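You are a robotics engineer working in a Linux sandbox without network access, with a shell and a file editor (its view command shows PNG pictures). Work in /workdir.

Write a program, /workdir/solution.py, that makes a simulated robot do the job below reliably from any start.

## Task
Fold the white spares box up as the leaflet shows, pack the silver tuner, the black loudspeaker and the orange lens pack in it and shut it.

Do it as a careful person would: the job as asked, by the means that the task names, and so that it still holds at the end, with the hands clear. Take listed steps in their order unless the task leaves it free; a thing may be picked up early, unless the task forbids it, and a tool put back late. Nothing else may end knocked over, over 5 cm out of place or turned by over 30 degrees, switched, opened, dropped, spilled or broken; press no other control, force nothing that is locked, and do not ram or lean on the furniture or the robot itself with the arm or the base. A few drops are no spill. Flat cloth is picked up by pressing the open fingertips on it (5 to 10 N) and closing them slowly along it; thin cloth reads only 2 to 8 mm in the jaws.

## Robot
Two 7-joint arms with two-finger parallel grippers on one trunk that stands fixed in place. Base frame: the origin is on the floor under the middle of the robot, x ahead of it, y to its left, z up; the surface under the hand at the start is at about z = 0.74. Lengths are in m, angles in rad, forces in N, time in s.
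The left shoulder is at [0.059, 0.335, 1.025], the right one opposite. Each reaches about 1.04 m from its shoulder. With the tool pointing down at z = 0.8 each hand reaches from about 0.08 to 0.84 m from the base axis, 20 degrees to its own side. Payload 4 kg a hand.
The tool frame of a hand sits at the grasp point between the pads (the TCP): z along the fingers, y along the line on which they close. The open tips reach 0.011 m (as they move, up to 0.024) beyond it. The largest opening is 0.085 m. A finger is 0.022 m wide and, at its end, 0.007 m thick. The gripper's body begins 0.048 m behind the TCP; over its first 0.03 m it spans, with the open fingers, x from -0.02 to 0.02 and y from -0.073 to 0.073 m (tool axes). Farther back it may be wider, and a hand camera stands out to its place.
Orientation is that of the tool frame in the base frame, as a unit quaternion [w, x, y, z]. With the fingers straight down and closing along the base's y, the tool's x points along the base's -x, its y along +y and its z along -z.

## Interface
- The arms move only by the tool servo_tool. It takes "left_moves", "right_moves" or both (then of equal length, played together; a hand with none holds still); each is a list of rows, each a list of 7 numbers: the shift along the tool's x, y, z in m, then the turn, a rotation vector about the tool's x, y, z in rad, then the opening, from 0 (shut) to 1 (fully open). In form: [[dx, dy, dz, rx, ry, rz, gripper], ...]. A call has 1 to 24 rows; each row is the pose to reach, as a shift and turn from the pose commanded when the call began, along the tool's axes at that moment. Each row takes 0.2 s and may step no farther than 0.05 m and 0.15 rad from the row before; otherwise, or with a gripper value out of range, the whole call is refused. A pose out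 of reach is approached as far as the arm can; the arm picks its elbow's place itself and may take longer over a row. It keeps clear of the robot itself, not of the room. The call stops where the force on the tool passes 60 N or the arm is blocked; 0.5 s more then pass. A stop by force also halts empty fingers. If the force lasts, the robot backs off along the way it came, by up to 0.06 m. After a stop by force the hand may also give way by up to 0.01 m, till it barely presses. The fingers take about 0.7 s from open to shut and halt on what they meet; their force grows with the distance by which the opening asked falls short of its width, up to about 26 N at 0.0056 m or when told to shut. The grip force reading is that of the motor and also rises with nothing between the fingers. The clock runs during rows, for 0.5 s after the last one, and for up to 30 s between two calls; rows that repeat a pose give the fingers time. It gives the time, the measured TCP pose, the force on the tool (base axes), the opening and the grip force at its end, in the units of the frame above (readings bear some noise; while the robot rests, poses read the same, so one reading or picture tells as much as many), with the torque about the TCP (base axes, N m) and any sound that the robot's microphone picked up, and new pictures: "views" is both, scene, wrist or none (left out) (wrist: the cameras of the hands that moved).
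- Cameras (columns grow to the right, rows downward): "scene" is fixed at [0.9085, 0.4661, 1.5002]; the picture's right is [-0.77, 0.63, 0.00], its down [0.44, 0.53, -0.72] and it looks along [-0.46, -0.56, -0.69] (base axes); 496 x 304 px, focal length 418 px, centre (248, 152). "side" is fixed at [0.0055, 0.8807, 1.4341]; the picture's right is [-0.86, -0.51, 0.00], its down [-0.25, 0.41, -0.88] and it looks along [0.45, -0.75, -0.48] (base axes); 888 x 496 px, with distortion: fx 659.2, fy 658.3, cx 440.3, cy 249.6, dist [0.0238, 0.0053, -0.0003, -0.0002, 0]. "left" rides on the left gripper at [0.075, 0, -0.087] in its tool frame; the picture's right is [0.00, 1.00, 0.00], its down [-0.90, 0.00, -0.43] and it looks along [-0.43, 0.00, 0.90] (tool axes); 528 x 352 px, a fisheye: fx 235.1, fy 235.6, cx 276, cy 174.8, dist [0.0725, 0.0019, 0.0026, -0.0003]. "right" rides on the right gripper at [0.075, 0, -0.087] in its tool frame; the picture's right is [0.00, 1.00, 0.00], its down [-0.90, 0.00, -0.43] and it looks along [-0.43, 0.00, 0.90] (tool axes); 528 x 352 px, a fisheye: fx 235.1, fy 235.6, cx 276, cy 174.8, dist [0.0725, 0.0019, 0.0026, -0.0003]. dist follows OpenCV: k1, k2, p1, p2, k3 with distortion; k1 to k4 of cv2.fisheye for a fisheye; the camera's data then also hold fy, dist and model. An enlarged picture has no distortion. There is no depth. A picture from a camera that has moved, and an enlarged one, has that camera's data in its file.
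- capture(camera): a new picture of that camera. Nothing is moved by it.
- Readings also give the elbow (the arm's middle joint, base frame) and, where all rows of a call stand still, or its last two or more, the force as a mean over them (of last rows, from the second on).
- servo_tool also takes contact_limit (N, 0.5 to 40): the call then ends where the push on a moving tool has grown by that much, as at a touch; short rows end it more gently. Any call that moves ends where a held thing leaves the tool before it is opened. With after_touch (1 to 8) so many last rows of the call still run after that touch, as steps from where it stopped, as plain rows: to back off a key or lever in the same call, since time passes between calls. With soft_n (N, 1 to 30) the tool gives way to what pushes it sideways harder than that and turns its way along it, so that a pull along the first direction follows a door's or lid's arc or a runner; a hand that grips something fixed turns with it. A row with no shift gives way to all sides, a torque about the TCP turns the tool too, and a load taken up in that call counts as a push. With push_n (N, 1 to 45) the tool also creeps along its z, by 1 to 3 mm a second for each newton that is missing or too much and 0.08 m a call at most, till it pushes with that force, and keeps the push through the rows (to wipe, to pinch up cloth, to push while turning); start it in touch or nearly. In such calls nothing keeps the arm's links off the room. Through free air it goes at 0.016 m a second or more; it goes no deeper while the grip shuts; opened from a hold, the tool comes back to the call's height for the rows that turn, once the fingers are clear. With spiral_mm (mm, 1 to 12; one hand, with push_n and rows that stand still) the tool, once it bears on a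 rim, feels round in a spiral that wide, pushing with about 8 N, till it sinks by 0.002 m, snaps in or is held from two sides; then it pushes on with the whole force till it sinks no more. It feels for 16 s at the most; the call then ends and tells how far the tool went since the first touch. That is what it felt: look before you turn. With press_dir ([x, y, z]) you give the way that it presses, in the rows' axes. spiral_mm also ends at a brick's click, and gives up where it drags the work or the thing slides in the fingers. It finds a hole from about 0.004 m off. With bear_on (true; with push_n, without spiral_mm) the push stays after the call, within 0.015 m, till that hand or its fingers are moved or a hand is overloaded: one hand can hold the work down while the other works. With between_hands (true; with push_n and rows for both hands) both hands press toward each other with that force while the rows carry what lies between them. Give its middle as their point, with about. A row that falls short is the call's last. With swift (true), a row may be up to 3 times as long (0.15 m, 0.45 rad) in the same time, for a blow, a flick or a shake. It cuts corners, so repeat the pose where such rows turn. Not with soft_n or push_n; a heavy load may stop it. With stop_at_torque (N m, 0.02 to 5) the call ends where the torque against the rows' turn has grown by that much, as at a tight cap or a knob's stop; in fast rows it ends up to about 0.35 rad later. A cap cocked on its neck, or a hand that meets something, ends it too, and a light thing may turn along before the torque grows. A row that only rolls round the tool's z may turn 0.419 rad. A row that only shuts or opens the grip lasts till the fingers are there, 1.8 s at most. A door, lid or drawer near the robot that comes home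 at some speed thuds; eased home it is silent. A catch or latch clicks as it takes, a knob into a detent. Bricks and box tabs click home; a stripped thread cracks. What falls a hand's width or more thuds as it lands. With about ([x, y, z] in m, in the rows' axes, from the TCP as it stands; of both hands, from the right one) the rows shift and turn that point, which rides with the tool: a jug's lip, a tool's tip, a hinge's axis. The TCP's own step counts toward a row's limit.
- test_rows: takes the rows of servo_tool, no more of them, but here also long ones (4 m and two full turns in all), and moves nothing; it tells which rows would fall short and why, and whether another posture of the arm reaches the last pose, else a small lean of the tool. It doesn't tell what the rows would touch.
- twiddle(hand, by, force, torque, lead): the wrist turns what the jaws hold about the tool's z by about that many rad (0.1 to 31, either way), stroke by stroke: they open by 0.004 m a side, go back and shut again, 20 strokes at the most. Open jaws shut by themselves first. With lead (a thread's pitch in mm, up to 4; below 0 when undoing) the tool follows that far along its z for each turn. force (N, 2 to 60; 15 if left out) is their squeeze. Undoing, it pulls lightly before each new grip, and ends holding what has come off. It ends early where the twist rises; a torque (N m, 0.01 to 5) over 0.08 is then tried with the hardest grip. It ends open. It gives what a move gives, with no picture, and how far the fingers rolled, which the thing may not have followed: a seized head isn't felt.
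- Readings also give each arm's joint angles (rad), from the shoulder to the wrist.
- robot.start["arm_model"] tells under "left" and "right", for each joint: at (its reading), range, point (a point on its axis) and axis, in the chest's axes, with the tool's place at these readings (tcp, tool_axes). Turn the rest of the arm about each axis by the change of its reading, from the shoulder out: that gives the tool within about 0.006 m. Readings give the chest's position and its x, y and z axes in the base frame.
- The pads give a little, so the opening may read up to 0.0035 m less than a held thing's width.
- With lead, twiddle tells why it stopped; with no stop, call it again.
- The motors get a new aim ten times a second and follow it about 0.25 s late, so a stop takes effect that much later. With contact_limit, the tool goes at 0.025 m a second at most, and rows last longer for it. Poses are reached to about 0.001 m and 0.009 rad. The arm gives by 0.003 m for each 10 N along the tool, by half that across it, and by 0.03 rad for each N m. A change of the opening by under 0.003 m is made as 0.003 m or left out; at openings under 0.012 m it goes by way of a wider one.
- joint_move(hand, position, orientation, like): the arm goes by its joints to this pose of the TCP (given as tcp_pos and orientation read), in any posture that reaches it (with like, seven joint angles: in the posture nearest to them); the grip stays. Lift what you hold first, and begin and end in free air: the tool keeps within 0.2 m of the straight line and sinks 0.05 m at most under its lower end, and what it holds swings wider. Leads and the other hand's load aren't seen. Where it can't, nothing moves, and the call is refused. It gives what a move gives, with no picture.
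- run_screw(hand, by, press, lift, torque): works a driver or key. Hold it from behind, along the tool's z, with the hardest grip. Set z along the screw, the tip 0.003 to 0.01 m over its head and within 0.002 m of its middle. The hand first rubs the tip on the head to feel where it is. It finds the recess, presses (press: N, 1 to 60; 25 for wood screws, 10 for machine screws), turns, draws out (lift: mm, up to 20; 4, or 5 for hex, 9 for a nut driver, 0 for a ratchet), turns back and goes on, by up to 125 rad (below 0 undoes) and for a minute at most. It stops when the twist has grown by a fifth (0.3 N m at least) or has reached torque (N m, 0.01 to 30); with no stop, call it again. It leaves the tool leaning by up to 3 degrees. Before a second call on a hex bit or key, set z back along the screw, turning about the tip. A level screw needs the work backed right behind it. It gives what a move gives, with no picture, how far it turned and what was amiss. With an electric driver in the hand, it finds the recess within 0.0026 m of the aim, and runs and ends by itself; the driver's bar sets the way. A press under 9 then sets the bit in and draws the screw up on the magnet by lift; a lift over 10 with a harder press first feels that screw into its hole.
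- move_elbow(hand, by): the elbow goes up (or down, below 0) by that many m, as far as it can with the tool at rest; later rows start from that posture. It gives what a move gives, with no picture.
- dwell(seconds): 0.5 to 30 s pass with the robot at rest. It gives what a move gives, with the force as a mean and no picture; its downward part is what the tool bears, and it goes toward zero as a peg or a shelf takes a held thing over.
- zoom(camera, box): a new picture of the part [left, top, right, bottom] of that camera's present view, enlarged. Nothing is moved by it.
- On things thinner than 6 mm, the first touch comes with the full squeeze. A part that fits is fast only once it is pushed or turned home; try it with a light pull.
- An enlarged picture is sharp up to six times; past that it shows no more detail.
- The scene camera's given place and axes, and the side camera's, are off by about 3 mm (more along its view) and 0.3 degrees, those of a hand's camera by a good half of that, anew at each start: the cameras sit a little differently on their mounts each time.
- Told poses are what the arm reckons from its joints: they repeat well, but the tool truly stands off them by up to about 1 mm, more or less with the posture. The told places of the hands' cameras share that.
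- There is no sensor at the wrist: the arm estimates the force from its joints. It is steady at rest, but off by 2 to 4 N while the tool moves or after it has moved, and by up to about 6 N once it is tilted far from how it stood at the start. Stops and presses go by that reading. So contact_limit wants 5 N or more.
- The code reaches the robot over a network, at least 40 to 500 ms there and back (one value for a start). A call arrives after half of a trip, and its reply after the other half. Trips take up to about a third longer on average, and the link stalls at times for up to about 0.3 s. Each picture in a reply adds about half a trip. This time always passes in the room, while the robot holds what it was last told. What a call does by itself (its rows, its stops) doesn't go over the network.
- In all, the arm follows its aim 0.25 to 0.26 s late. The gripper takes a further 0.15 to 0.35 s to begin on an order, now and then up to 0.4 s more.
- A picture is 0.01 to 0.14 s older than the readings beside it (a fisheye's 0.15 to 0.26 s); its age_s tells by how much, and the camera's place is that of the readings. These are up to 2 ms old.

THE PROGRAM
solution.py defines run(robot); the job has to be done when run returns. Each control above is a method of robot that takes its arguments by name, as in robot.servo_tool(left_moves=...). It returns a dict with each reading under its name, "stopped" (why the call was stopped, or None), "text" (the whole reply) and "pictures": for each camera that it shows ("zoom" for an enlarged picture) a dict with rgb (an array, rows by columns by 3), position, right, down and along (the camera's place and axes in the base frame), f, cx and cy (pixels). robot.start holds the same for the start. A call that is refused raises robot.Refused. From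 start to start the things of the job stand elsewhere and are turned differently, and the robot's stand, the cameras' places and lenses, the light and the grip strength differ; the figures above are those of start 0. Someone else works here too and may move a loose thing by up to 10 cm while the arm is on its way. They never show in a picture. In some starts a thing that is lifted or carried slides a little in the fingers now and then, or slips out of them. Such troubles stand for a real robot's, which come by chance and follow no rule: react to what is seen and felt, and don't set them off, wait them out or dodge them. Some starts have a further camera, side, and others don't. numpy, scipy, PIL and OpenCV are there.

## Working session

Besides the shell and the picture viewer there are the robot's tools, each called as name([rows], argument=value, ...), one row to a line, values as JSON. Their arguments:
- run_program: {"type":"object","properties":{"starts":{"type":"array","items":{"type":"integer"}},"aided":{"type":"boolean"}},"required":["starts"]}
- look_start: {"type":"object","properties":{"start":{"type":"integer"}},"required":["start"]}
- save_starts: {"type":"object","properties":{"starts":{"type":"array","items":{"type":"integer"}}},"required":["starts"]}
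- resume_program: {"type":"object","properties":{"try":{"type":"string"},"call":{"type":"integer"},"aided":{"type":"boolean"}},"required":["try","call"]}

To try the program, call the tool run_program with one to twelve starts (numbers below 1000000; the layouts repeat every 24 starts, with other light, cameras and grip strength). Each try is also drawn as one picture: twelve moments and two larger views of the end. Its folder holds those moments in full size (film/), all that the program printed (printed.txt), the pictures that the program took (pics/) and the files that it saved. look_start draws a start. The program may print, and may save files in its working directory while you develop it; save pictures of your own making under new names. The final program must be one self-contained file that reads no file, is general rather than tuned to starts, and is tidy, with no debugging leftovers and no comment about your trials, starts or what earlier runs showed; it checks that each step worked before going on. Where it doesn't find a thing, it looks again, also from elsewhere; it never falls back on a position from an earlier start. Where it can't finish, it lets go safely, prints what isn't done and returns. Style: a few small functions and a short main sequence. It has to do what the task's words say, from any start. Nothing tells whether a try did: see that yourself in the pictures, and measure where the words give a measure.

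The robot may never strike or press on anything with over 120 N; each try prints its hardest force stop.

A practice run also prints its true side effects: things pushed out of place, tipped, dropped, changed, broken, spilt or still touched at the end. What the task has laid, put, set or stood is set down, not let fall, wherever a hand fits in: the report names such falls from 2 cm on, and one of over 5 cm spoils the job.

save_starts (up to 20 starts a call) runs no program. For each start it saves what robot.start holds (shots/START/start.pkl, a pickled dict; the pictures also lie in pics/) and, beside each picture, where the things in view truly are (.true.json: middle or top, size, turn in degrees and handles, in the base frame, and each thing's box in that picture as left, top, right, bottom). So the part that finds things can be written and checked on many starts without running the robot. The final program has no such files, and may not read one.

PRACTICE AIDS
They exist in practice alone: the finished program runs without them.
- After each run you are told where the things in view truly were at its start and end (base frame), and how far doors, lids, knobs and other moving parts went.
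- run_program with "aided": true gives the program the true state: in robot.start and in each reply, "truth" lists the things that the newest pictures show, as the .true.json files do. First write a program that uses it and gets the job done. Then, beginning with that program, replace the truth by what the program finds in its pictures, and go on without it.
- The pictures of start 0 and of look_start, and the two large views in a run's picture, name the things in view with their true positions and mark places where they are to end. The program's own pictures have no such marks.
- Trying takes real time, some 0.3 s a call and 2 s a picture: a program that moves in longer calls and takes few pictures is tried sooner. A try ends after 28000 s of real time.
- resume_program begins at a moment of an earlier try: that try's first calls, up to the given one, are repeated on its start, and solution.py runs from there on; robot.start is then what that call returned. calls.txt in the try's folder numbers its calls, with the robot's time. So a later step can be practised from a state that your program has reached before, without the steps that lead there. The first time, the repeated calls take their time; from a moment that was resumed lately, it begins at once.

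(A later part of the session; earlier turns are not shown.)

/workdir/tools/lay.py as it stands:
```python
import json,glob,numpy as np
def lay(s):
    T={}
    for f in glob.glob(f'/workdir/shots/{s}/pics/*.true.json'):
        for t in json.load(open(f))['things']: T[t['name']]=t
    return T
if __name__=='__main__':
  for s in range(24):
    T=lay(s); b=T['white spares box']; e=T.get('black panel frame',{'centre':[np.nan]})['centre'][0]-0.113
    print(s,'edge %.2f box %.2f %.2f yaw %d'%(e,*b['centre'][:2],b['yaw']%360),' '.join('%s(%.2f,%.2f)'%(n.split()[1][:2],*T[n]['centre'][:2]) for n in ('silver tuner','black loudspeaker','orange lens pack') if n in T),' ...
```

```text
truly, at the start (base frame, m): white spares box middle [0.543, -0.268, 0.741], turned 146.0 degrees; silver tuner middle [0.552, 0.082, 0.748], turned 99.0 degrees; white spares box inside top [0.542, -0.27, 0.743], turned 146.0 degrees; black loudspeaker middle [0.695, -0.048, 0.749], turned 148.0 degrees; orange lens pack middle [0.672, 0.052, 0.75], turned 174.0 degrees; white spares box back wall middle [0.484, -0.357, 0.741], turned to -0.0 degrees (shut 90.0, open 0.0); white spares box lid middle [0.428, -0.441, 0.741], turned to 0.0 degrees (shut 90.0, open 0.0); white spares box left back ear middle [0.577, -0.418, 0.741], turned to 0.0 degrees (shut 90.0, open 0.0); white spares box left lid wing middle [0.511, -0.499, 0.741], turned to 0.0 degrees (shut 90.0, open 0.0); white spares box right front ear middle [0.509, -0.117, 0.741], turned to -0.0 degrees (shut 90.0, open 0.0); white spares box right lid wing middle [0.342, -0.388, 0.741], turned to 0.0 degrees (shut 90.0, open 0.0); white spares box right back ear middle [0.392, -0.295, 0.741], turned to 0.0 degrees (shut 90.0,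 open 0.0); white spares box lid flap middle [0.375, -0.521, 0.741], turned to 0.0 degrees (shut 90.0, open 0.0); white spares box left side middle [0.635, -0.33, 0.741], turned to 0.0 degrees (shut 90.0, open 0.0); white spares box right side middle [0.45, -0.207, 0.741], turned to 0.0 degrees (shut 90.0, open 0.0); white spares box inner wall middle [0.632, -0.133, 0.741], turned to 0.0 degrees (shut 90.0, open 0.0)
truly, at the end (base frame, m): white spares box middle [0.505, -0.076, 0.741], turned 180.0 degrees; silver tuner middle [0.505, -0.116, 0.751], turned 180.0 degrees; white spares box inside top [0.505, -0.078, 0.743], turned 180.0 degrees; black loudspeaker middle [0.538, -0.057, 0.752], turned 180.0 degrees; orange lens pack middle [0.468, -0.055, 0.753], turned 180.0 degrees; black panel frame middle [0.466, 0.315, 0.744], turned -90.0 degrees; white spares box right back ear middle [0.445, -0.154, 0.766], turned to 89.4 degrees (shut 90.0, open 0.0); white spares box back wall middle [0.505, -0.159, 0.766], turned to 87.6 degrees (shut 90.0, open 0.0); white spares box wall top middle [0.505, 0.003, 0.79], turned to 92.3 degrees (shut 90.0, open 0.0); small diffuser middle [0.646, 0.305, 0.761], turned -90.0 degrees; plate rest middle [0.646, 0.305, 0.75], turned -90.0 degrees; white spares box front wall middle [0.505, 0.006, 0.766], turned to 89.4 degrees (shut 90.0, open 0.0); white spares box left back ear middle [0.564, -0.155, 0.766], turned to 89.4 degrees (shut 90.0, open 0.0); white spares box lid middle [0.505, -0.083, 0.788], turned to 94.0 degrees (shut 90.0, open 0.0); white spares box inner wall middle [0.505, -0.001, 0.766], turned to 86.9 degrees (shut 90.0, open 0.0); white spares box left front ear middle [0.563, 0.002, 0.766], turned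 to 89.6 degrees (shut 90.0, open 0.0)
truly, parts that move: white spares box back wall turns from 90 (shut) to 0 (open) degrees: -0 at the start, -2.2 to 90.5 on the way, 87.6 at the end; white spares box lid turns from 90 (shut) to 0 (open) degrees: 0 at the start, -1 to 94 on the way, 94 at the end; white spares box left back ear turns from 90 (shut) to 0 (open) degrees: 0 at the start, -78.9 to 170.4 on the way, 89.4 at the end; white spares box left lid wing turns from 90 (shut) to 0 (open) degrees: 0 at the start, 0 to 168.7 on the way, 98 at the end; white spares box right front ear turns from 90 (shut) to 0 (open) degrees: -0 at the start, -78 to 166.4 on the way, 89.6 at the end; white spares box right lid wing turns from 90 (shut) to 0 (open) degrees: 0 at the start, 0 to 168.6 on the way, 98 at the end; white spares box right back ear turns from 90 (shut) to 0 (open) degrees: 0 at the start, -78 to 166.6 on the way, 89.4 at the end; white spares box lid flap turns from 90 (shut) to 0 (open) degrees: 0 at the start, 0 to 108 on the way, 85.7 at the end
The box is folded, packed and shut.

start 102: the program ran to its end; ended at 609 s after 298 calls; force stops 0; side effects: none; picture: runs/135_start102/film.png
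truly, at the start (base frame, m): white spares box middle [0.527, -0.063, 0.741], turned 168.0 degrees; silver tuner middle [0.386, 0.232, 0.748], turned -5.0 degrees; white spares box inside top [0.526, -0.065, 0.743], turned 168.0 degrees; black loudspeaker middle [0.353, 0.073, 0.749], turned -36.0 degrees; orange lens pack middle [0.582, 0.191, 0.75], turned -94.0 degrees; white spares box back wall middle [0.505, -0.167, 0.741], turned to -0.0 degrees (shut 90.0, open 0.0); small diffuser middle [0.596, 0.405, 0.761], turned -90.0 degrees; white spares box left back ear middle [0.614, -0.189, 0.741], turned to 0.0 degrees (shut 90.0, open 0.0); white spares box left side middle [0.635, -0.086, 0.741], turned to 0.0 degrees (shut 90.0, open 0.0); plate rest middle [0.596, 0.405, 0.75], turned -90.0 degrees; white spares box right back ear middle [0.396, -0.144, 0.741], turned to 0.0 degrees (shut 90.0, open 0.0); white spares box lid middle [0.484, -0.266, 0.741], turned to 0.0 degrees (shut 90.0, open 0.0); white spares box right side middle [0.418, -0.04, 0.741], turned to 0.0 degrees (shut 90.0, open 0.0); white spares box inner wall middle [0.56, 0.095, 0.741], turned to 0.0 degrees (shut 90.0, open 0.0); white spares box left lid wing middle [0.582, -0.29, 0.741], turned to 0.0 degrees (shut 90.0, open 0.0); black panel frame middle [0.416, 0.415, 0.744], turned -90.0 degrees
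truly, at the end (base frame, m): white spares box middle [0.458, -0.012, 0.741], turned -180.0 degrees; silver tuner middle [0.467, -0.053, 0.751], turned 0.0 degrees; white spares box inside top [0.458, -0.014, 0.743], turned -180.0 degrees; black loudspeaker middle [0.491, 0.007, 0.752], turned 0.0 degrees; orange lens pack middle [0.423, 0.007, 0.753], turned 180.0 degrees; white spares box right back ear middle [0.399, -0.091, 0.766], turned to 89.4 degrees (shut 90.0, open 0.0); white spares box back wall middle [0.458, -0.095, 0.766], turned to 87.6 degrees (shut 90.0, open 0.0); white spares box wall top middle [0.458, 0.066, 0.79], turned to 92.9 degrees (shut 90.0, open 0.0); black panel frame middle [0.416, 0.415, 0.744], turned -90.0 degrees; white spares box left back ear middle [0.517, -0.091, 0.766], turned to 89.4 degrees (shut 90.0, open 0.0); white spares box front wall middle [0.458, 0.069, 0.766], turned to 89.4 degrees (shut 90.0, open 0.0); white spares box lid middle [0.458, -0.019, 0.788], turned to 94.4 degrees (shut 90.0, open 0.0); white spares box inner wall middle [0.458, 0.062, 0.766], turned to 86.2 degrees (shut 90.0, open 0.0); small diffuser middle [0.596, 0.405, 0.761], turned -90.0 degrees; white spares box left front ear middle [0.515, 0.066, 0.766], turned to 89.6 degrees (shut 90.0, open 0.0); white spares box right front ear middle [0.401, 0.066, 0.766], turned to 89.6 degrees (shut 90.0, open 0.0)
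truly, parts that move: white spares box back wall turns from 90 (shut) to 0 (open) degrees: -0 at the start, -2.3 to 90.5 on the way, 87.6 at the end; white spares box left back ear turns from 90 (shut) to 0 (open) degrees: 0 at the start, -78.9 to 169.6 on the way, 89.4 at the end; white spares box left side turns from 90 (shut) to 0 (open) degrees: 0 at the start, 0 to 161.3 on the way, 89.7 at the end; white spares box right back ear turns from 90 (shut) to 0 (open) degrees: 0 at the start, -78.3 to 167.3 on the way, 89.4 at the end; white spares box lid turns from 90 (shut) to 0 (open) degrees: 0 at the start, -1.1 to 94.4 on the way, 94.4 at the end; white spares box right side turns from 90 (shut) to 0 (open) degrees: 0 at the start, 0 to 161 on the way, 89.8 at the end; white spares box inner wall turns from 90 (shut) to 0 (open) degrees: 0 at the start, 0 to 109.3 on the way, 86.2 at the end; white spares box left lid wing turns from 90 (shut) to 0 (open) degrees: 0 at the start, 0 to 170 on the way, 98.9 at the end
carry: the orange lens pack is no longer where it was
The box is folded, packed and shut.

start 103: the program ran to its end; ended at 585 s after 284 calls; force stops 0; side effects: none; picture: runs/135_start103/film.png
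truly, at the start (base frame, m): white spares box middle [0.503, -0.184, 0.741], turned 142.0 degrees; silver tuner middle [0.468, 0.061, 0.748], turned 77.0 degrees; white spares box inside top [0.502, -0.186, 0.743], turned 142.0 degrees; black loudspeaker middle [0.565, 0.12, 0.749], turned -92.0 degrees; orange lens pack middle [0.676, 0.073, 0.75], turned 115.0 degrees; white spares box back wall middle [0.438, -0.268, 0.741], turned to -0.0 degrees (shut 90.0, open 0.0); white spares box left side middle [0.591, -0.253, 0.741], turned to -0.0 degrees (shut 90.0, open 0.0); white spares box left back ear middle [0.525, -0.336, 0.741], turned to 0.0 degrees (shut 90.0, open 0.0); white spares box right side middle [0.416, -0.116, 0.741], turned to 0.0 degrees (shut 90.0, open 0.0); white spares box right back ear middle [0.351, -0.199, 0.741], turned to 0.0 degrees (shut 90.0, open 0.0); white spares box front wall middle [0.569, -0.101, 0.741], turned to -0.0 degrees (shut 90.0, open 0.0); white spares box lid middle [0.375, -0.347, 0.741], turned to -0.0 degrees (shut 90.0, open 0.0); white spares box left front ear middle [0.657, -0.169, 0.741], turned to -0.0 degrees (shut 90.0, open 0.0); white spares box wall top middle [0.586, -0.079, 0.741], turned to -0.0 degrees (shut 90.0, open 0.0); white spares box left lid wing middle [0.453, -0.412, 0.741], turned to 0.0 degrees (shut 90.0, open 0.0); white spares box right front ear middle [0.482, -0.031, 0.741], turned to -0.0 degrees (shut 90.0, open 0.0)
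truly, at the end (base frame, m): white spares box middle [0.505, -0.074, 0.741], turned -180.0 degrees; silver tuner middle [0.516, -0.115, 0.751], turned 0.0 degrees; white spares box inside top [0.505, -0.076, 0.743], turned -180.0 degrees; black loudspeaker middle [0.54, -0.055, 0.752], turned -179.0 degrees; orange lens pack middle [0.472, -0.055, 0.753], turned -180.0 degrees; black panel frame middle [0.466, 0.315, 0.744], turned -90.0 degrees; white spares box right back ear middle [0.446, -0.153, 0.766], turned to 89.5 degrees (shut 90.0, open 0.0); white spares box back wall middle [0.505, -0.157, 0.766], turned to 87.6 degrees (shut 90.0, open 0.0); white spares box wall top middle [0.505, 0.004, 0.79], turned to 92.6 degrees (shut 90.0, open 0.0); small diffuser middle [0.646, 0.305, 0.761], turned -90.0 degrees; white spares box front wall middle [0.505, 0.008, 0.766], turned to 89.4 degrees (shut 90.0, open 0.0); plate rest middle [0.646, 0.305, 0.75], turned -90.0 degrees; white spares box inner wall middle [0.505, 0.001, 0.766], turned to 86.5 degrees (shut 90.0, open 0.0); white spares box left back ear middle [0.564, -0.152, 0.766], turned to 89.4 degrees (shut 90.0, open 0.0); white spares box left front ear middle [0.562, 0.004, 0.766], turned to 89.6 degrees (shut 90.0, open 0.0); white spares box lid middle [0.505, -0.081, 0.788], turned to 94.4 degrees (shut 90.0, open 0.0)
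truly, parts that move: white spares box back wall turns from 90 (shut) to 0 (open) degrees: -0 at the start, -2.3 to 90.5 on the way, 87.6 at the end; white spares box left side turns from 90 (shut) to 0 (open) degrees: -0 at the start, -0 to 161.4 on the way, 89.7 at the end; white spares box left back ear turns from 90 (shut) to 0 (open) degrees: 0 at the start, -78.9 to 168.8 on the way, 89.4 at the end; white spares box right side turns from 90 (shut) to 0 (open) degrees: 0 at the start, 0 to 161.1 on the way, 90.2 at the end; white spares box right back ear turns from 90 (shut) to 0 (open) degrees: 0 at the start, -78.7 to 166.6 on the way, 89.5 at the end; white spares box front wall turns from 90 (shut) to 0 (open) degrees: -0 at the start, -0.1 to 90.6 on the way, 89.4 at the end; white spares box lid turns from 90 (shut) to 0 (open) degrees: -0 at the start, -1.1 to 94.4 on the way, 94.4 at the end; white spares box left front ear turns from 90 (shut) to 0 (open) degrees: -0 at the start, -78.9 to 170.4 on the way, 89.6 at the end
The box is folded, packed and shut.

start 105: the program ran to its end; ended at 588 s after 301 calls; force stops 1, the hardest at 60 N; side effects: none; picture: runs/135_start105/film.png
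truly, at the start (base frame, m): white spares box middle [0.583, -0.058, 0.741], turned -162.0 degrees; silver tuner middle [0.574, 0.238, 0.748], turned 80.0 degrees; white spares box inside top [0.583, -0.06, 0.743], turned -162.0 degrees; black loudspeaker middle [0.787, 0.238, 0.749], turned 5.0 degrees; orange lens pack middle [0.71, 0.128, 0.75], turned -36.0 degrees; black panel frame middle [0.516, 0.415, 0.744], turned -90.0 degrees; small diffuser middle [0.696, 0.405, 0.761], turned -90.0 degrees; white spares box right side middle [0.477, -0.093, 0.741], turned to 0.0 degrees (shut 90.0, open 0.0); plate rest middle [0.696, 0.405, 0.75], turned -90.0 degrees; white spares box right back ear middle [0.511, -0.193, 0.741], turned to 0.0 degrees (shut 90.0, open 0.0); white spares box right front ear middle [0.443, 0.009, 0.741], turned to -0.0 degrees (shut 90.0, open 0.0); white spares box inner wall middle [0.531, 0.095, 0.741], turned to 0.0 degrees (shut 90.0, open 0.0); white spares box back wall middle [0.616, -0.159, 0.741], turned to -0.0 degrees (shut 90.0, open 0.0); white spares box front wall middle [0.549, 0.043, 0.741], turned to -0.0 degrees (shut 90.0, open 0.0); white spares box wall top middle [0.54, 0.069, 0.741], turned to -0.0 degrees (shut 90.0, open 0.0); white spares box right lid wing middle [0.553, -0.29, 0.741], turned to 0.0 degrees (shut 90.0, open 0.0)
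truly, at the end (base frame, m): white spares box middle [0.555, -0.013, 0.741], turned 180.0 degrees; silver tuner middle [0.564, -0.054, 0.751], turned 0.0 degrees; white spares box inside top [0.555, -0.014, 0.743], turned 180.0 degrees; black loudspeaker middle [0.588, 0.004, 0.752], turned 0.0 degrees; orange lens pack middle [0.519, 0.005, 0.753], turned 0.0 degrees; white spares box right back ear middle [0.496, -0.091, 0.766], turned to 89.5 degrees (shut 90.0, open 0.0); white spares box wall top middle [0.555, 0.066, 0.791], turned to 88.5 degrees (shut 90.0, open 0.0); black panel frame middle [0.516, 0.415, 0.744], turned -90.0 degrees; white spares box front wall middle [0.555, 0.069, 0.766], turned to 89.4 degrees (shut 90.0, open 0.0); white spares box back wall middle [0.555, -0.095, 0.766], turned to 87.6 degrees (shut 90.0, open 0.0); white spares box inner wall middle [0.555, 0.062, 0.767], turned to 90.7 degrees (shut 90.0, open 0.0); white spares box left front ear middle [0.613, 0.066, 0.766], turned to 89.6 degrees (shut 90.0, open 0.0); white spares box lid flap middle [0.555, 0.057, 0.766], turned to 85.5 degrees (shut 90.0, open 0.0); white spares box right front ear middle [0.498, 0.066, 0.766], turned to 89.6 degrees (shut 90.0, open 0.0); small diffuser middle [0.696, 0.405, 0.761], turned -90.0 degrees; white spares box right lid wing middle [0.475, -0.017, 0.769], turned to 97.3 degrees (shut 90.0, open 0.0)
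truly, parts that move: white spares box right side turns from 90 (shut) to 0 (open) degrees: 0 at the start, 0 to 160.3 on the way, 89.5 at the end; white spares box right back ear turns from 90 (shut) to 0 (open) degrees: 0 at the start, -73.7 to 167.9 on the way, 89.5 at the end; white spares box right front ear turns from 90 (shut) to 0 (open) degrees: -0 at the start, -73.7 to 167.1 on the way, 89.6 at the end; white spares box inner wall turns from 90 (shut) to 0 (open) degrees: 0 at the start, 0 to 124.4 on the way, 90.7 at the end; white spares box back wall turns from 90 (shut) to 0 (open) degrees: -0 at the start, -2.1 to 90.5 on the way, 87.6 at the end; white spares box front wall turns from 90 (shut) to 0 (open) degrees: -0 at the start, -0.1 to 92.4 on the way, 89.4 at the end; white spares box wall top turns from 90 (shut) to 0 (open) degrees: -0 at the start, -0 to 90.3 on the way, 88.5 at the end; white spares box right lid wing turns from 90 (shut) to 0 (open) degrees: 0 at the start, 0 to 166.6 on the way, 97.3 at the end
raise_sides: stopped in row 3 (left hand): the force on the tool passed its limit at 60 N (the readings are from after the stop); the commanded pose is now the measured one
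The box is folded, packed and shut.

start 116: the program ran to its end; ended at 620 s after 303 calls; force stops 0; side effects: none; picture: runs/135_start116/film.png
truly, at the start (base frame, m): white spares box middle [0.559, -0.072, 0.741], turned -149.0 degrees; silver tuner middle [0.473, 0.208, 0.748], turned -174.0 degrees; white spares box inside top [0.56, -0.073, 0.743], turned -149.0 degrees; black loudspeaker middle [0.587, 0.264, 0.749], turned -128.0 degrees; orange lens pack middle [0.696, 0.101, 0.75], turned 27.0 degrees; black panel frame middle [0.516, 0.465, 0.744], turned -90.0 degrees; white spares box right side middle [0.464, -0.13, 0.741], turned to 0.0 degrees (shut 90.0, open 0.0); small diffuser middle [0.696, 0.455, 0.761], turned -90.0 degrees; white spares box right back ear middle [0.52, -0.22, 0.741], turned to 0.0 degrees (shut 90.0, open 0.0); white spares box right front ear middle [0.409, -0.038, 0.741], turned to -0.0 degrees (shut 90.0, open 0.0); white spares box back wall middle [0.615, -0.163, 0.741], turned to -0.0 degrees (shut 90.0, open 0.0); white spares box front wall middle [0.504, 0.019, 0.741], turned to -0.0 degrees (shut 90.0, open 0.0); white spares box wall top middle [0.489, 0.043, 0.741], turned to -0.0 degrees (shut 90.0, open 0.0); white spares box right lid wing middle [0.583, -0.304, 0.741], turned to 0.0 degrees (shut 90.0, open 0.0); white spares box inner wall middle [0.475, 0.066, 0.741], turned to 0.0 degrees (shut 90.0, open 0.0); white spares box left front ear middle [0.598, 0.078, 0.741], turned to -0.0 degrees (shut 90.0, open 0.0)
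truly, at the end (base frame, m): white spares box middle [0.551, 0.034, 0.741], turned -180.0 degrees; silver tuner middle [0.553, -0.008, 0.751], turned 179.0 degrees; white spares box inside top [0.551, 0.032, 0.743], turned -180.0 degrees; black loudspeaker middle [0.587, 0.051, 0.752], turned -180.0 degrees; orange lens pack middle [0.517, 0.049, 0.753], turned 1.0 degrees; white spares box right back ear middle [0.492, -0.045, 0.766], turned to 89.4 degrees (shut 90.0, open 0.0); white spares box wall top middle [0.551, 0.112, 0.79], turned to 93.3 degrees (shut 90.0, open 0.0); black panel frame middle [0.516, 0.465, 0.744], turned -90.0 degrees; white spares box back wall middle [0.551, -0.049, 0.766], turned to 87.6 degrees (shut 90.0, open 0.0); white spares box front wall middle [0.551, 0.115, 0.766], turned to 89.4 degrees (shut 90.0, open 0.0); white spares box inner wall middle [0.551, 0.108, 0.766], turned to 85.8 degrees (shut 90.0, open 0.0); white spares box left front ear middle [0.608, 0.112, 0.766], turned to 89.6 degrees (shut 90.0, open 0.0); white spares box lid flap middle [0.551, 0.104, 0.766], turned to 85.6 degrees (shut 90.0, open 0.0); white spares box right front ear middle [0.494, 0.112, 0.766], turned to 89.6 degrees (shut 90.0, open 0.0); small diffuser middle [0.696, 0.455, 0.761], turned -90.0 degrees; white spares box right lid wing middle [0.472, 0.029, 0.769], turned to 98.2 degrees (shut 90.0, open 0.0)
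truly, parts that move: white spares box right side turns from 90 (shut) to 0 (open) degrees: 0 at the start, 0 to 160.4 on the way, 89.7 at the end; white spares box right back ear turns from 90 (shut) to 0 (open) degrees: 0 at the start, -77 to 165.9 on the way, 89.4 at the end; white spares box right front ear turns from 90 (shut) to 0 (open) degrees: -0 at the start, -77 to 164.8 on the way, 89.6 at the end; white spares box back wall turns from 90 (shut) to 0 (open) degrees: -0 at the start, -2.1 to 90.5 on the way, 87.6 at the end; white spares box front wall turns from 90 (shut) to 0 (open) degrees: -0 at the start, -0.1 to 90.6 on the way, 89.4 at the end; white spares box wall top turns from 90 (shut) to 0 (open) degrees: -0 at the start, -0 to 94.2 on the way, 93.3 at the end; white spares box right lid wing turns from 90 (shut) to 0 (open) degrees: 0 at the start, 0 to 168.3 on the way, 98.2 at the end; white spares box inner wall turns from 90 (shut) to 0 (open) degrees: 0 at the start, 0 to 108.3 on the way, 85.8 at the end
The box is folded, packed and shut.

start 93: the program ran to its end; ended at 731 s after 328 calls; force stops 0; side effects: none; picture: runs/135_start93/film.png
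truly, at the start (base frame, m): white spares box middle [0.553, -0.108, 0.741], turned -166.0 degrees; silver tuner middle [0.447, 0.189, 0.748], turned 74.0 degrees; white spares box inside top [0.553, -0.11, 0.743], turned -166.0 degrees; black loudspeaker middle [0.66, 0.108, 0.749], turned 68.0 degrees; orange lens pack middle [0.591, 0.275, 0.75], turned -152.0 degrees; white spares box right back ear middle [0.471, -0.238, 0.741], turned to 0.0 degrees (shut 90.0, open 0.0); white spares box back wall middle [0.579, -0.211, 0.741], turned to -0.0 degrees (shut 90.0, open 0.0); white spares box right side middle [0.445, -0.136, 0.741], turned to 0.0 degrees (shut 90.0, open 0.0); white spares box right lid wing middle [0.507, -0.337, 0.741], turned to 0.0 degrees (shut 90.0, open 0.0); white spares box lid middle [0.604, -0.309, 0.741], turned to 0.0 degrees (shut 90.0, open 0.0); white spares box left back ear middle [0.686, -0.184, 0.741], turned to 0.0 degrees (shut 90.0, open 0.0); white spares box right front ear middle [0.419, -0.032, 0.741], turned to -0.0 degrees (shut 90.0, open 0.0); white spares box left side middle [0.661, -0.081, 0.741], turned to 0.0 degrees (shut 90.0, open 0.0); white spares box front wall middle [0.527, -0.005, 0.741], turned to -0.0 degrees (shut 90.0, open 0.0); white spares box left lid wing middle [0.702, -0.288, 0.741], turned to 0.0 degrees (shut 90.0, open 0.0); black panel frame middle [0.466, 0.465, 0.744], turned -90.0 degrees
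truly, at the end (base frame, m): white spares box middle [0.506, 0.071, 0.741], turned 180.0 degrees; silver tuner middle [0.512, 0.033, 0.751], turned -1.0 degrees; white spares box inside top [0.506, 0.07, 0.743], turned 180.0 degrees; black loudspeaker middle [0.536, 0.09, 0.752], turned 0.0 degrees; orange lens pack middle [0.469, 0.09, 0.753], turned 179.0 degrees; white spares box right lid wing middle [0.426, -0.121, 0.809], turned to 99.0 degrees (shut 90.0, open 0.0); white spares box right back ear middle [0.446, -0.008, 0.766], turned to 87.9 degrees (shut 90.0, open 0.0); white spares box lid middle [0.505, -0.126, 0.79], turned to -1.0 degrees (shut 90.0, open 0.0); black panel frame middle [0.466, 0.465, 0.744], turned -90.0 degrees; white spares box back wall middle [0.505, -0.033, 0.751], turned to 23.5 degrees (shut 90.0, open 0.0); white spares box right side middle [0.419, 0.072, 0.766], turned to 90.2 degrees (shut 90.0, open 0.0); white spares box lid flap middle [0.504, -0.202, 0.839], turned to 53.1 degrees (shut 90.0, open 0.0); white spares box left lid wing middle [0.584, -0.122, 0.809], turned to 99.6 degrees (shut 90.0, open 0.0); white spares box left back ear middle [0.564, -0.008, 0.766], turned to 87.9 degrees (shut 90.0, open 0.0); white spares box wall top middle [0.506, 0.15, 0.79], turned to 90.7 degrees (shut 90.0, open 0.0); small diffuser middle [0.646, 0.455, 0.761], turned -90.0 degrees
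truly, parts that move: white spares box right back ear turns from 90 (shut) to 0 (open) degrees: 0 at the start, -77.7 to 169.6 on the way, 87.9 at the end; white spares box back wall turns from 90 (shut) to 0 (open) degrees: -0 at the start, -2.1 to 77.2 on the way, 23.5 at the end; white spares box right side turns from 90 (shut) to 0 (open) degrees: 0 at the start, 0 to 160.7 on the way, 90.2 at the end; white spares box right lid wing turns from 90 (shut) to 0 (open) degrees: 0 at the start, 0 to 168.4 on the way, 99 at the end; white spares box lid turns from 90 (shut) to 0 (open) degrees: 0 at the start, -1.2 to 4.5 on the way, -1 at the end; white spares box left back ear turns from 90 (shut) to 0 (open) degrees: 0 at the start, -78.8 to 168.6 on the way, 87.9 at the end; white spares box right front ear turns from 90 (shut) to 0 (open) degrees: -0 at the start, -77.7 to 167.6 on the way, 89.6 at the end; white spares box left side turns from 90 (shut) to 0 (open) degrees: 0 at the start, 0 to 161.2 on the way, 90.5 at the end
shut: stopped in row 5 (right hand): the arm was blocked (upper arm on something outside); the commanded pose is now the measured one
shut: the box has been moved
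shut: stopped in row 5 (right hand): the arm was blocked (upper arm on something outside); the commanded pose is now the measured one
Stopped: the box cannot be made out. Not done: shutting the box

start 119: the program ran to its end; ended at 643 s after 332 calls; force stops 0; side effects: none; picture: runs/135_start119/film.png
truly, at the start (base frame, m): white spares box middle [0.684, -0.292, 0.741], turned 171.0 degrees; silver tuner middle [0.556, 0.004, 0.748], turned 174.0 degrees; white spares box inside top [0.684, -0.293, 0.743], turned 171.0 degrees; black loudspeaker middle [0.761, 0.003, 0.749], turned -141.0 degrees; orange lens pack middle [0.535, 0.084, 0.75], turned 167.0 degrees; white spares box right back ear middle [0.559, -0.38, 0.741], turned to 0.0 degrees (shut 90.0, open 0.0); white spares box right side middle [0.574, -0.275, 0.741], turned to 0.0 degrees (shut 90.0, open 0.0); white spares box right lid wing middle [0.553, -0.485, 0.741], turned to 0.0 degrees (shut 90.0, open 0.0); black panel frame middle [0.566, 0.265, 0.744], turned -90.0 degrees; white spares box back wall middle [0.668, -0.397, 0.741], turned to -0.0 degrees (shut 90.0, open 0.0); white spares box right front ear middle [0.59, -0.169, 0.741], turned to -0.0 degrees (shut 90.0, open 0.0); white spares box lid middle [0.653, -0.497, 0.741], turned to 0.0 degrees (shut 90.0, open 0.0); white spares box front wall middle [0.7, -0.187, 0.741], turned to -0.0 degrees (shut 90.0, open 0.0); small diffuser middle [0.746, 0.255, 0.761], turned -90.0 degrees; white spares box wall top middle [0.704, -0.159, 0.741], turned to -0.0 degrees (shut 90.0, open 0.0); white spares box lid flap middle [0.639, -0.592, 0.741], turned to 0.0 degrees (shut 90.0, open 0.0)
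truly, at the end (base frame, m): white spares box middle [0.542, -0.073, 0.741], turned -179.0 degrees; silver tuner middle [0.543, -0.114, 0.751], turned -180.0 degrees; white spares box inside top [0.542, -0.075, 0.743], turned -179.0 degrees; black loudspeaker middle [0.576, -0.056, 0.752], turned -180.0 degrees; orange lens pack middle [0.505, -0.056, 0.753], turned -179.0 degrees; black panel frame middle [0.566, 0.265, 0.744], turned -90.0 degrees; white spares box right back ear middle [0.483, -0.152, 0.766], turned to 89.4 degrees (shut 90.0, open 0.0); white spares box wall top middle [0.541, 0.005, 0.79], turned to 93.3 degrees (shut 90.0, open 0.0); white spares box back wall middle [0.543, -0.156, 0.766], turned to 87.6 degrees (shut 90.0, open 0.0); white spares box front wall middle [0.541, 0.009, 0.766], turned to 89.4 degrees (shut 90.0, open 0.0); white spares box inner wall middle [0.541, 0.002, 0.766], turned to 85.9 degrees (shut 90.0, open 0.0); white spares box left front ear middle [0.598, 0.006, 0.766], turned to 89.6 degrees (shut 90.0, open 0.0); white spares box lid flap middle [0.541, -0.003, 0.766], turned to 85.7 degrees (shut 90.0, open 0.0); white spares box right front ear middle [0.484, 0.005, 0.766], turned to 89.6 degrees (shut 90.0, open 0.0); small diffuser middle [0.746, 0.255, 0.761], turned -90.0 degrees; white spares box right lid wing middle [0.462, -0.078, 0.769], turned to 97.3 degrees (shut 90.0, open 0.0)
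truly, parts that move: white spares box right back ear turns from 90 (shut) to 0 (open) degrees: 0 at the start, -77.4 to 165.2 on the way, 89.4 at the end; white spares box right side turns from 90 (shut) to 0 (open) degrees: 0 at the start, -0.1 to 160.6 on the way, 89.8 at the end; white spares box right lid wing turns from 90 (shut) to 0 (open) degrees: 0 at the start, -0.1 to 167.2 on the way, 97.3 at the end; white spares box back wall turns from 90 (shut) to 0 (open) degrees: -0 at the start, -1.9 to 90.5 on the way, 87.6 at the end; white spares box right front ear turns from 90 (shut) to 0 (open) degrees: -0 at the start, -77.4 to 167.1 on the way, 89.6 at the end; white spares box lid turns from 90 (shut) to 0 (open) degrees: 0 at the start, -1.2 to 94 on the way, 94 at the end; white spares box front wall turns from 90 (shut) to 0 (open) degrees: -0 at the start, -0.1 to 90.6 on the way, 89.4 at the end; white spares box wall top turns from 90 (shut) to 0 (open) degrees: -0 at the start, -0 to 97.6 on the way, 93.3 at the end
carry: nothing is in the jaws
The box is folded, packed and shut.
```

View /workdir/runs/135_start93/film.png

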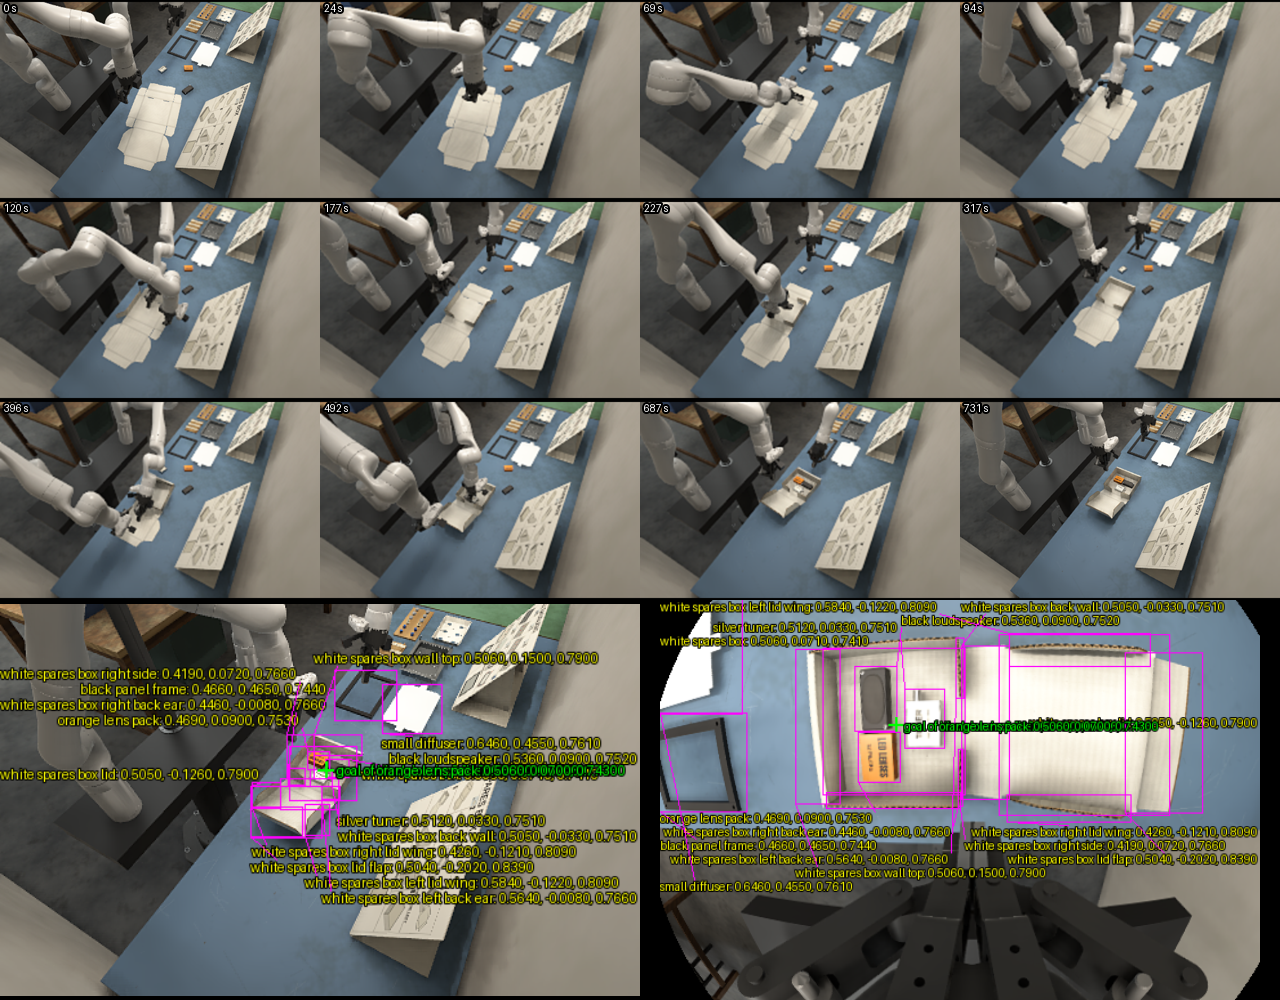

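```bash
cd /workdir; cp solution.py solution_135.py; cp -r src src_135; tail -75 runs/135_start93/calls.txt | cut -c1-220; python3 tools/lay.py
```

```text
254 564.7 s capture
255 566.7 s servo_tool
256 567.1 s capture
257 569.8 s servo_tool
258 570.2 s capture
259 573.4 s servo_tool
260 573.9 s capture
261 574.7 s capture
262 576.8 s servo_tool
263 580.1 s servo_tool
264 582.5 s servo_tool
265 586.6 s servo_tool
266 587.0 s capture
267 591.2 s servo_tool
268 592.9 s servo_tool
269 594.8 s servo_tool
270 599.9 s servo_tool
271 601.3 s dwell
272 601.7 s capture
273 605.3 s servo_tool
274 605.7 s capture
275 607.9 s servo_tool
276 610.6 s servo_tool
277 612.7 s servo_tool
278 614.2 s servo_tool
279 616.5 s servo_tool
280 618.0 s dwell
281 618.4 s capture
282 621.3 s servo_tool
283 624.2 s servo_tool
284 625.8 s servo_tool
285 631.5 s servo_tool
286 635.6 s servo_tool
287 636.1 s capture
288 639.7 s servo_tool
289 642.9 s servo_tool
290 644.6 s servo_tool
291 651.0 s servo_tool
292 653.7 s servo_tool
293 655.1 s dwell
294 655.5 s capture
295 661.9 s servo_tool
296 664.6 s servo_tool
297 665.0 s capture
298 666.7 s servo_tool
299 672.4 s servo_tool
300 675.2 s servo_tool
301 676.6 s dwell
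302 677.0 s capture
303 683.4 s servo_tool
304 686.5 s servo_tool
305 687.0 s capture
306 691.0 s servo_tool
307 693.9 s servo_tool
308 695.4 s servo_tool
309 701.8 s servo_tool
310 704.6 s servo_tool
311 706.0 s dwell
312 706.4 s capture
313 710.0 s servo_tool
314 710.4 s capture
315 712.6 s servo_tool
316 714.5 s servo_tool
317 716.1 s servo_tool
318 717.6 s servo_tool
319 720.0 s servo_tool
320 721.4 s dwell
321 721.8 s capture
322 723.4 s servo_tool
323 724.8 s dwell
324 725.2 s capture
325 726.8 s servo_tool
326 728.2 s dwell
327 728.7 s capture
328 730.5 s servo_tool
0 edge 0.40 box 0.56 -0.21 yaw 181 tu(0.51,0.18) lo(0.69,0.08) le(0.53,0.07) frame y 0.36
1 edge 0.40 box 0.62 -0.09 yaw 133 tu(0.62,0.16) lo(0.71,0.17) le(0.50,0.09) frame y 0.41
2 edge nan box 0.51 -0.28 yaw 188 tu(0.44,-0.00) lo(0.52,0.12) le(0.62,-0.03) frame y nan
3 edge nan box 0.56 -0.21 yaw 176 tu(0.44,0.09) lo(0.72,0.01) le(0.53,0.05) frame y nan
4 edge 0.35 box 0.53 -0.11 yaw 152 tu(0.68,0.22) lo(0.48,0.15) le(0.57,0.15) frame y 0.41
5 edge 0.35 box 0.54 -0.27 yaw 147 tu(0.55,0.08) lo(0.69,-0.05) le(0.67,0.05) frame y 0.32
6 edge 0.30 box 0.53 -0.06 yaw 168 tu(0.39,0.23) lo(0.35,0.07) le(0.58,0.19) frame y 0.41
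7 edge nan box 0.50 -0.18 yaw 142 tu(0.47,0.06) lo(0.56,0.12) le(0.68,0.07) frame y nan
8 edge 0.35 box 0.50 -0.18 yaw 207 tu(0.50,0.12) lo(0.40,0.14) le(0.69,0.03) frame y 0.36
9 edge 0.40 box 0.58 -0.06 yaw 198 tu(0.57,0.24) lo(0.79,0.24) le(0.71,0.13) frame y 0.41
10 edge 0.40 box 0.63 -0.09 yaw 190 tu(0.49,0.16) lo(0.46,0.23) le(0.73,0.12) frame y 0.47
11 edge 0.40 box 0.60 -0.20 yaw 153 tu(0.46,0.09) lo(0.53,0.17) le(0.80,0.07) frame y 0.36
12 edge nan box 0.49 -0.12 yaw 174 tu(0.49,0.13) lo(0.39,0.19) le(0.58,0.20) frame y nan
13 edge 0.35 box 0.57 -0.14 yaw 162 tu(0.46,0.19) lo(0.59,0.14) le(0.70,0.18) frame y 0.41
14 edge 0.45 box 0.60 -0.16 yaw 182 tu(0.69,0.13) lo(0.60,0.23) le(0.85,0.10) frame y 0.41
15 edge 0.35 box 0.48 -0.18 yaw 181 tu(0.73,-0.02) lo(0.44,0.07) le(0.63,0.02) frame y 0.27
16 edge 0.45 box 0.59 -0.10 yaw 156 tu(0.73,0.11) lo(0.59,0.15) le(0.87,0.02) frame y 0.32
17 edge 0.45 box 0.60 -0.18 yaw 218 tu(0.77,-0.06) lo(0.66,0.11) le(0.86,0.11) frame y 0.36
18 edge 0.40 box 0.56 -0.05 yaw 168 tu(0.52,0.27) lo(0.68,0.18) le(0.46,0.18) frame y 0.47
19 edge 0.50 box 0.64 -0.21 yaw 194 tu(0.73,0.06) lo(0.81,0.14) le(0.63,0.02) frame y 0.36
20 edge nan box 0.56 -0.07 yaw 211 tu(0.47,0.21) lo(0.59,0.26) le(0.70,0.10) frame y nan
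21 edge nan box 0.55 -0.11 yaw 194 tu(0.45,0.19) lo(0.66,0.11) le(0.59,0.28) frame y nan
22 edge 0.45 box 0.64 -0.14 yaw 182 tu(0.53,0.23) lo(0.67,0.17) le(0.76,0.20) frame y 0.41
23 edge 0.45 box 0.68 -0.29 yaw 171 tu(0.56,0.00) lo(0.76,0.00) le(0.54,0.08) frame y 0.27
```

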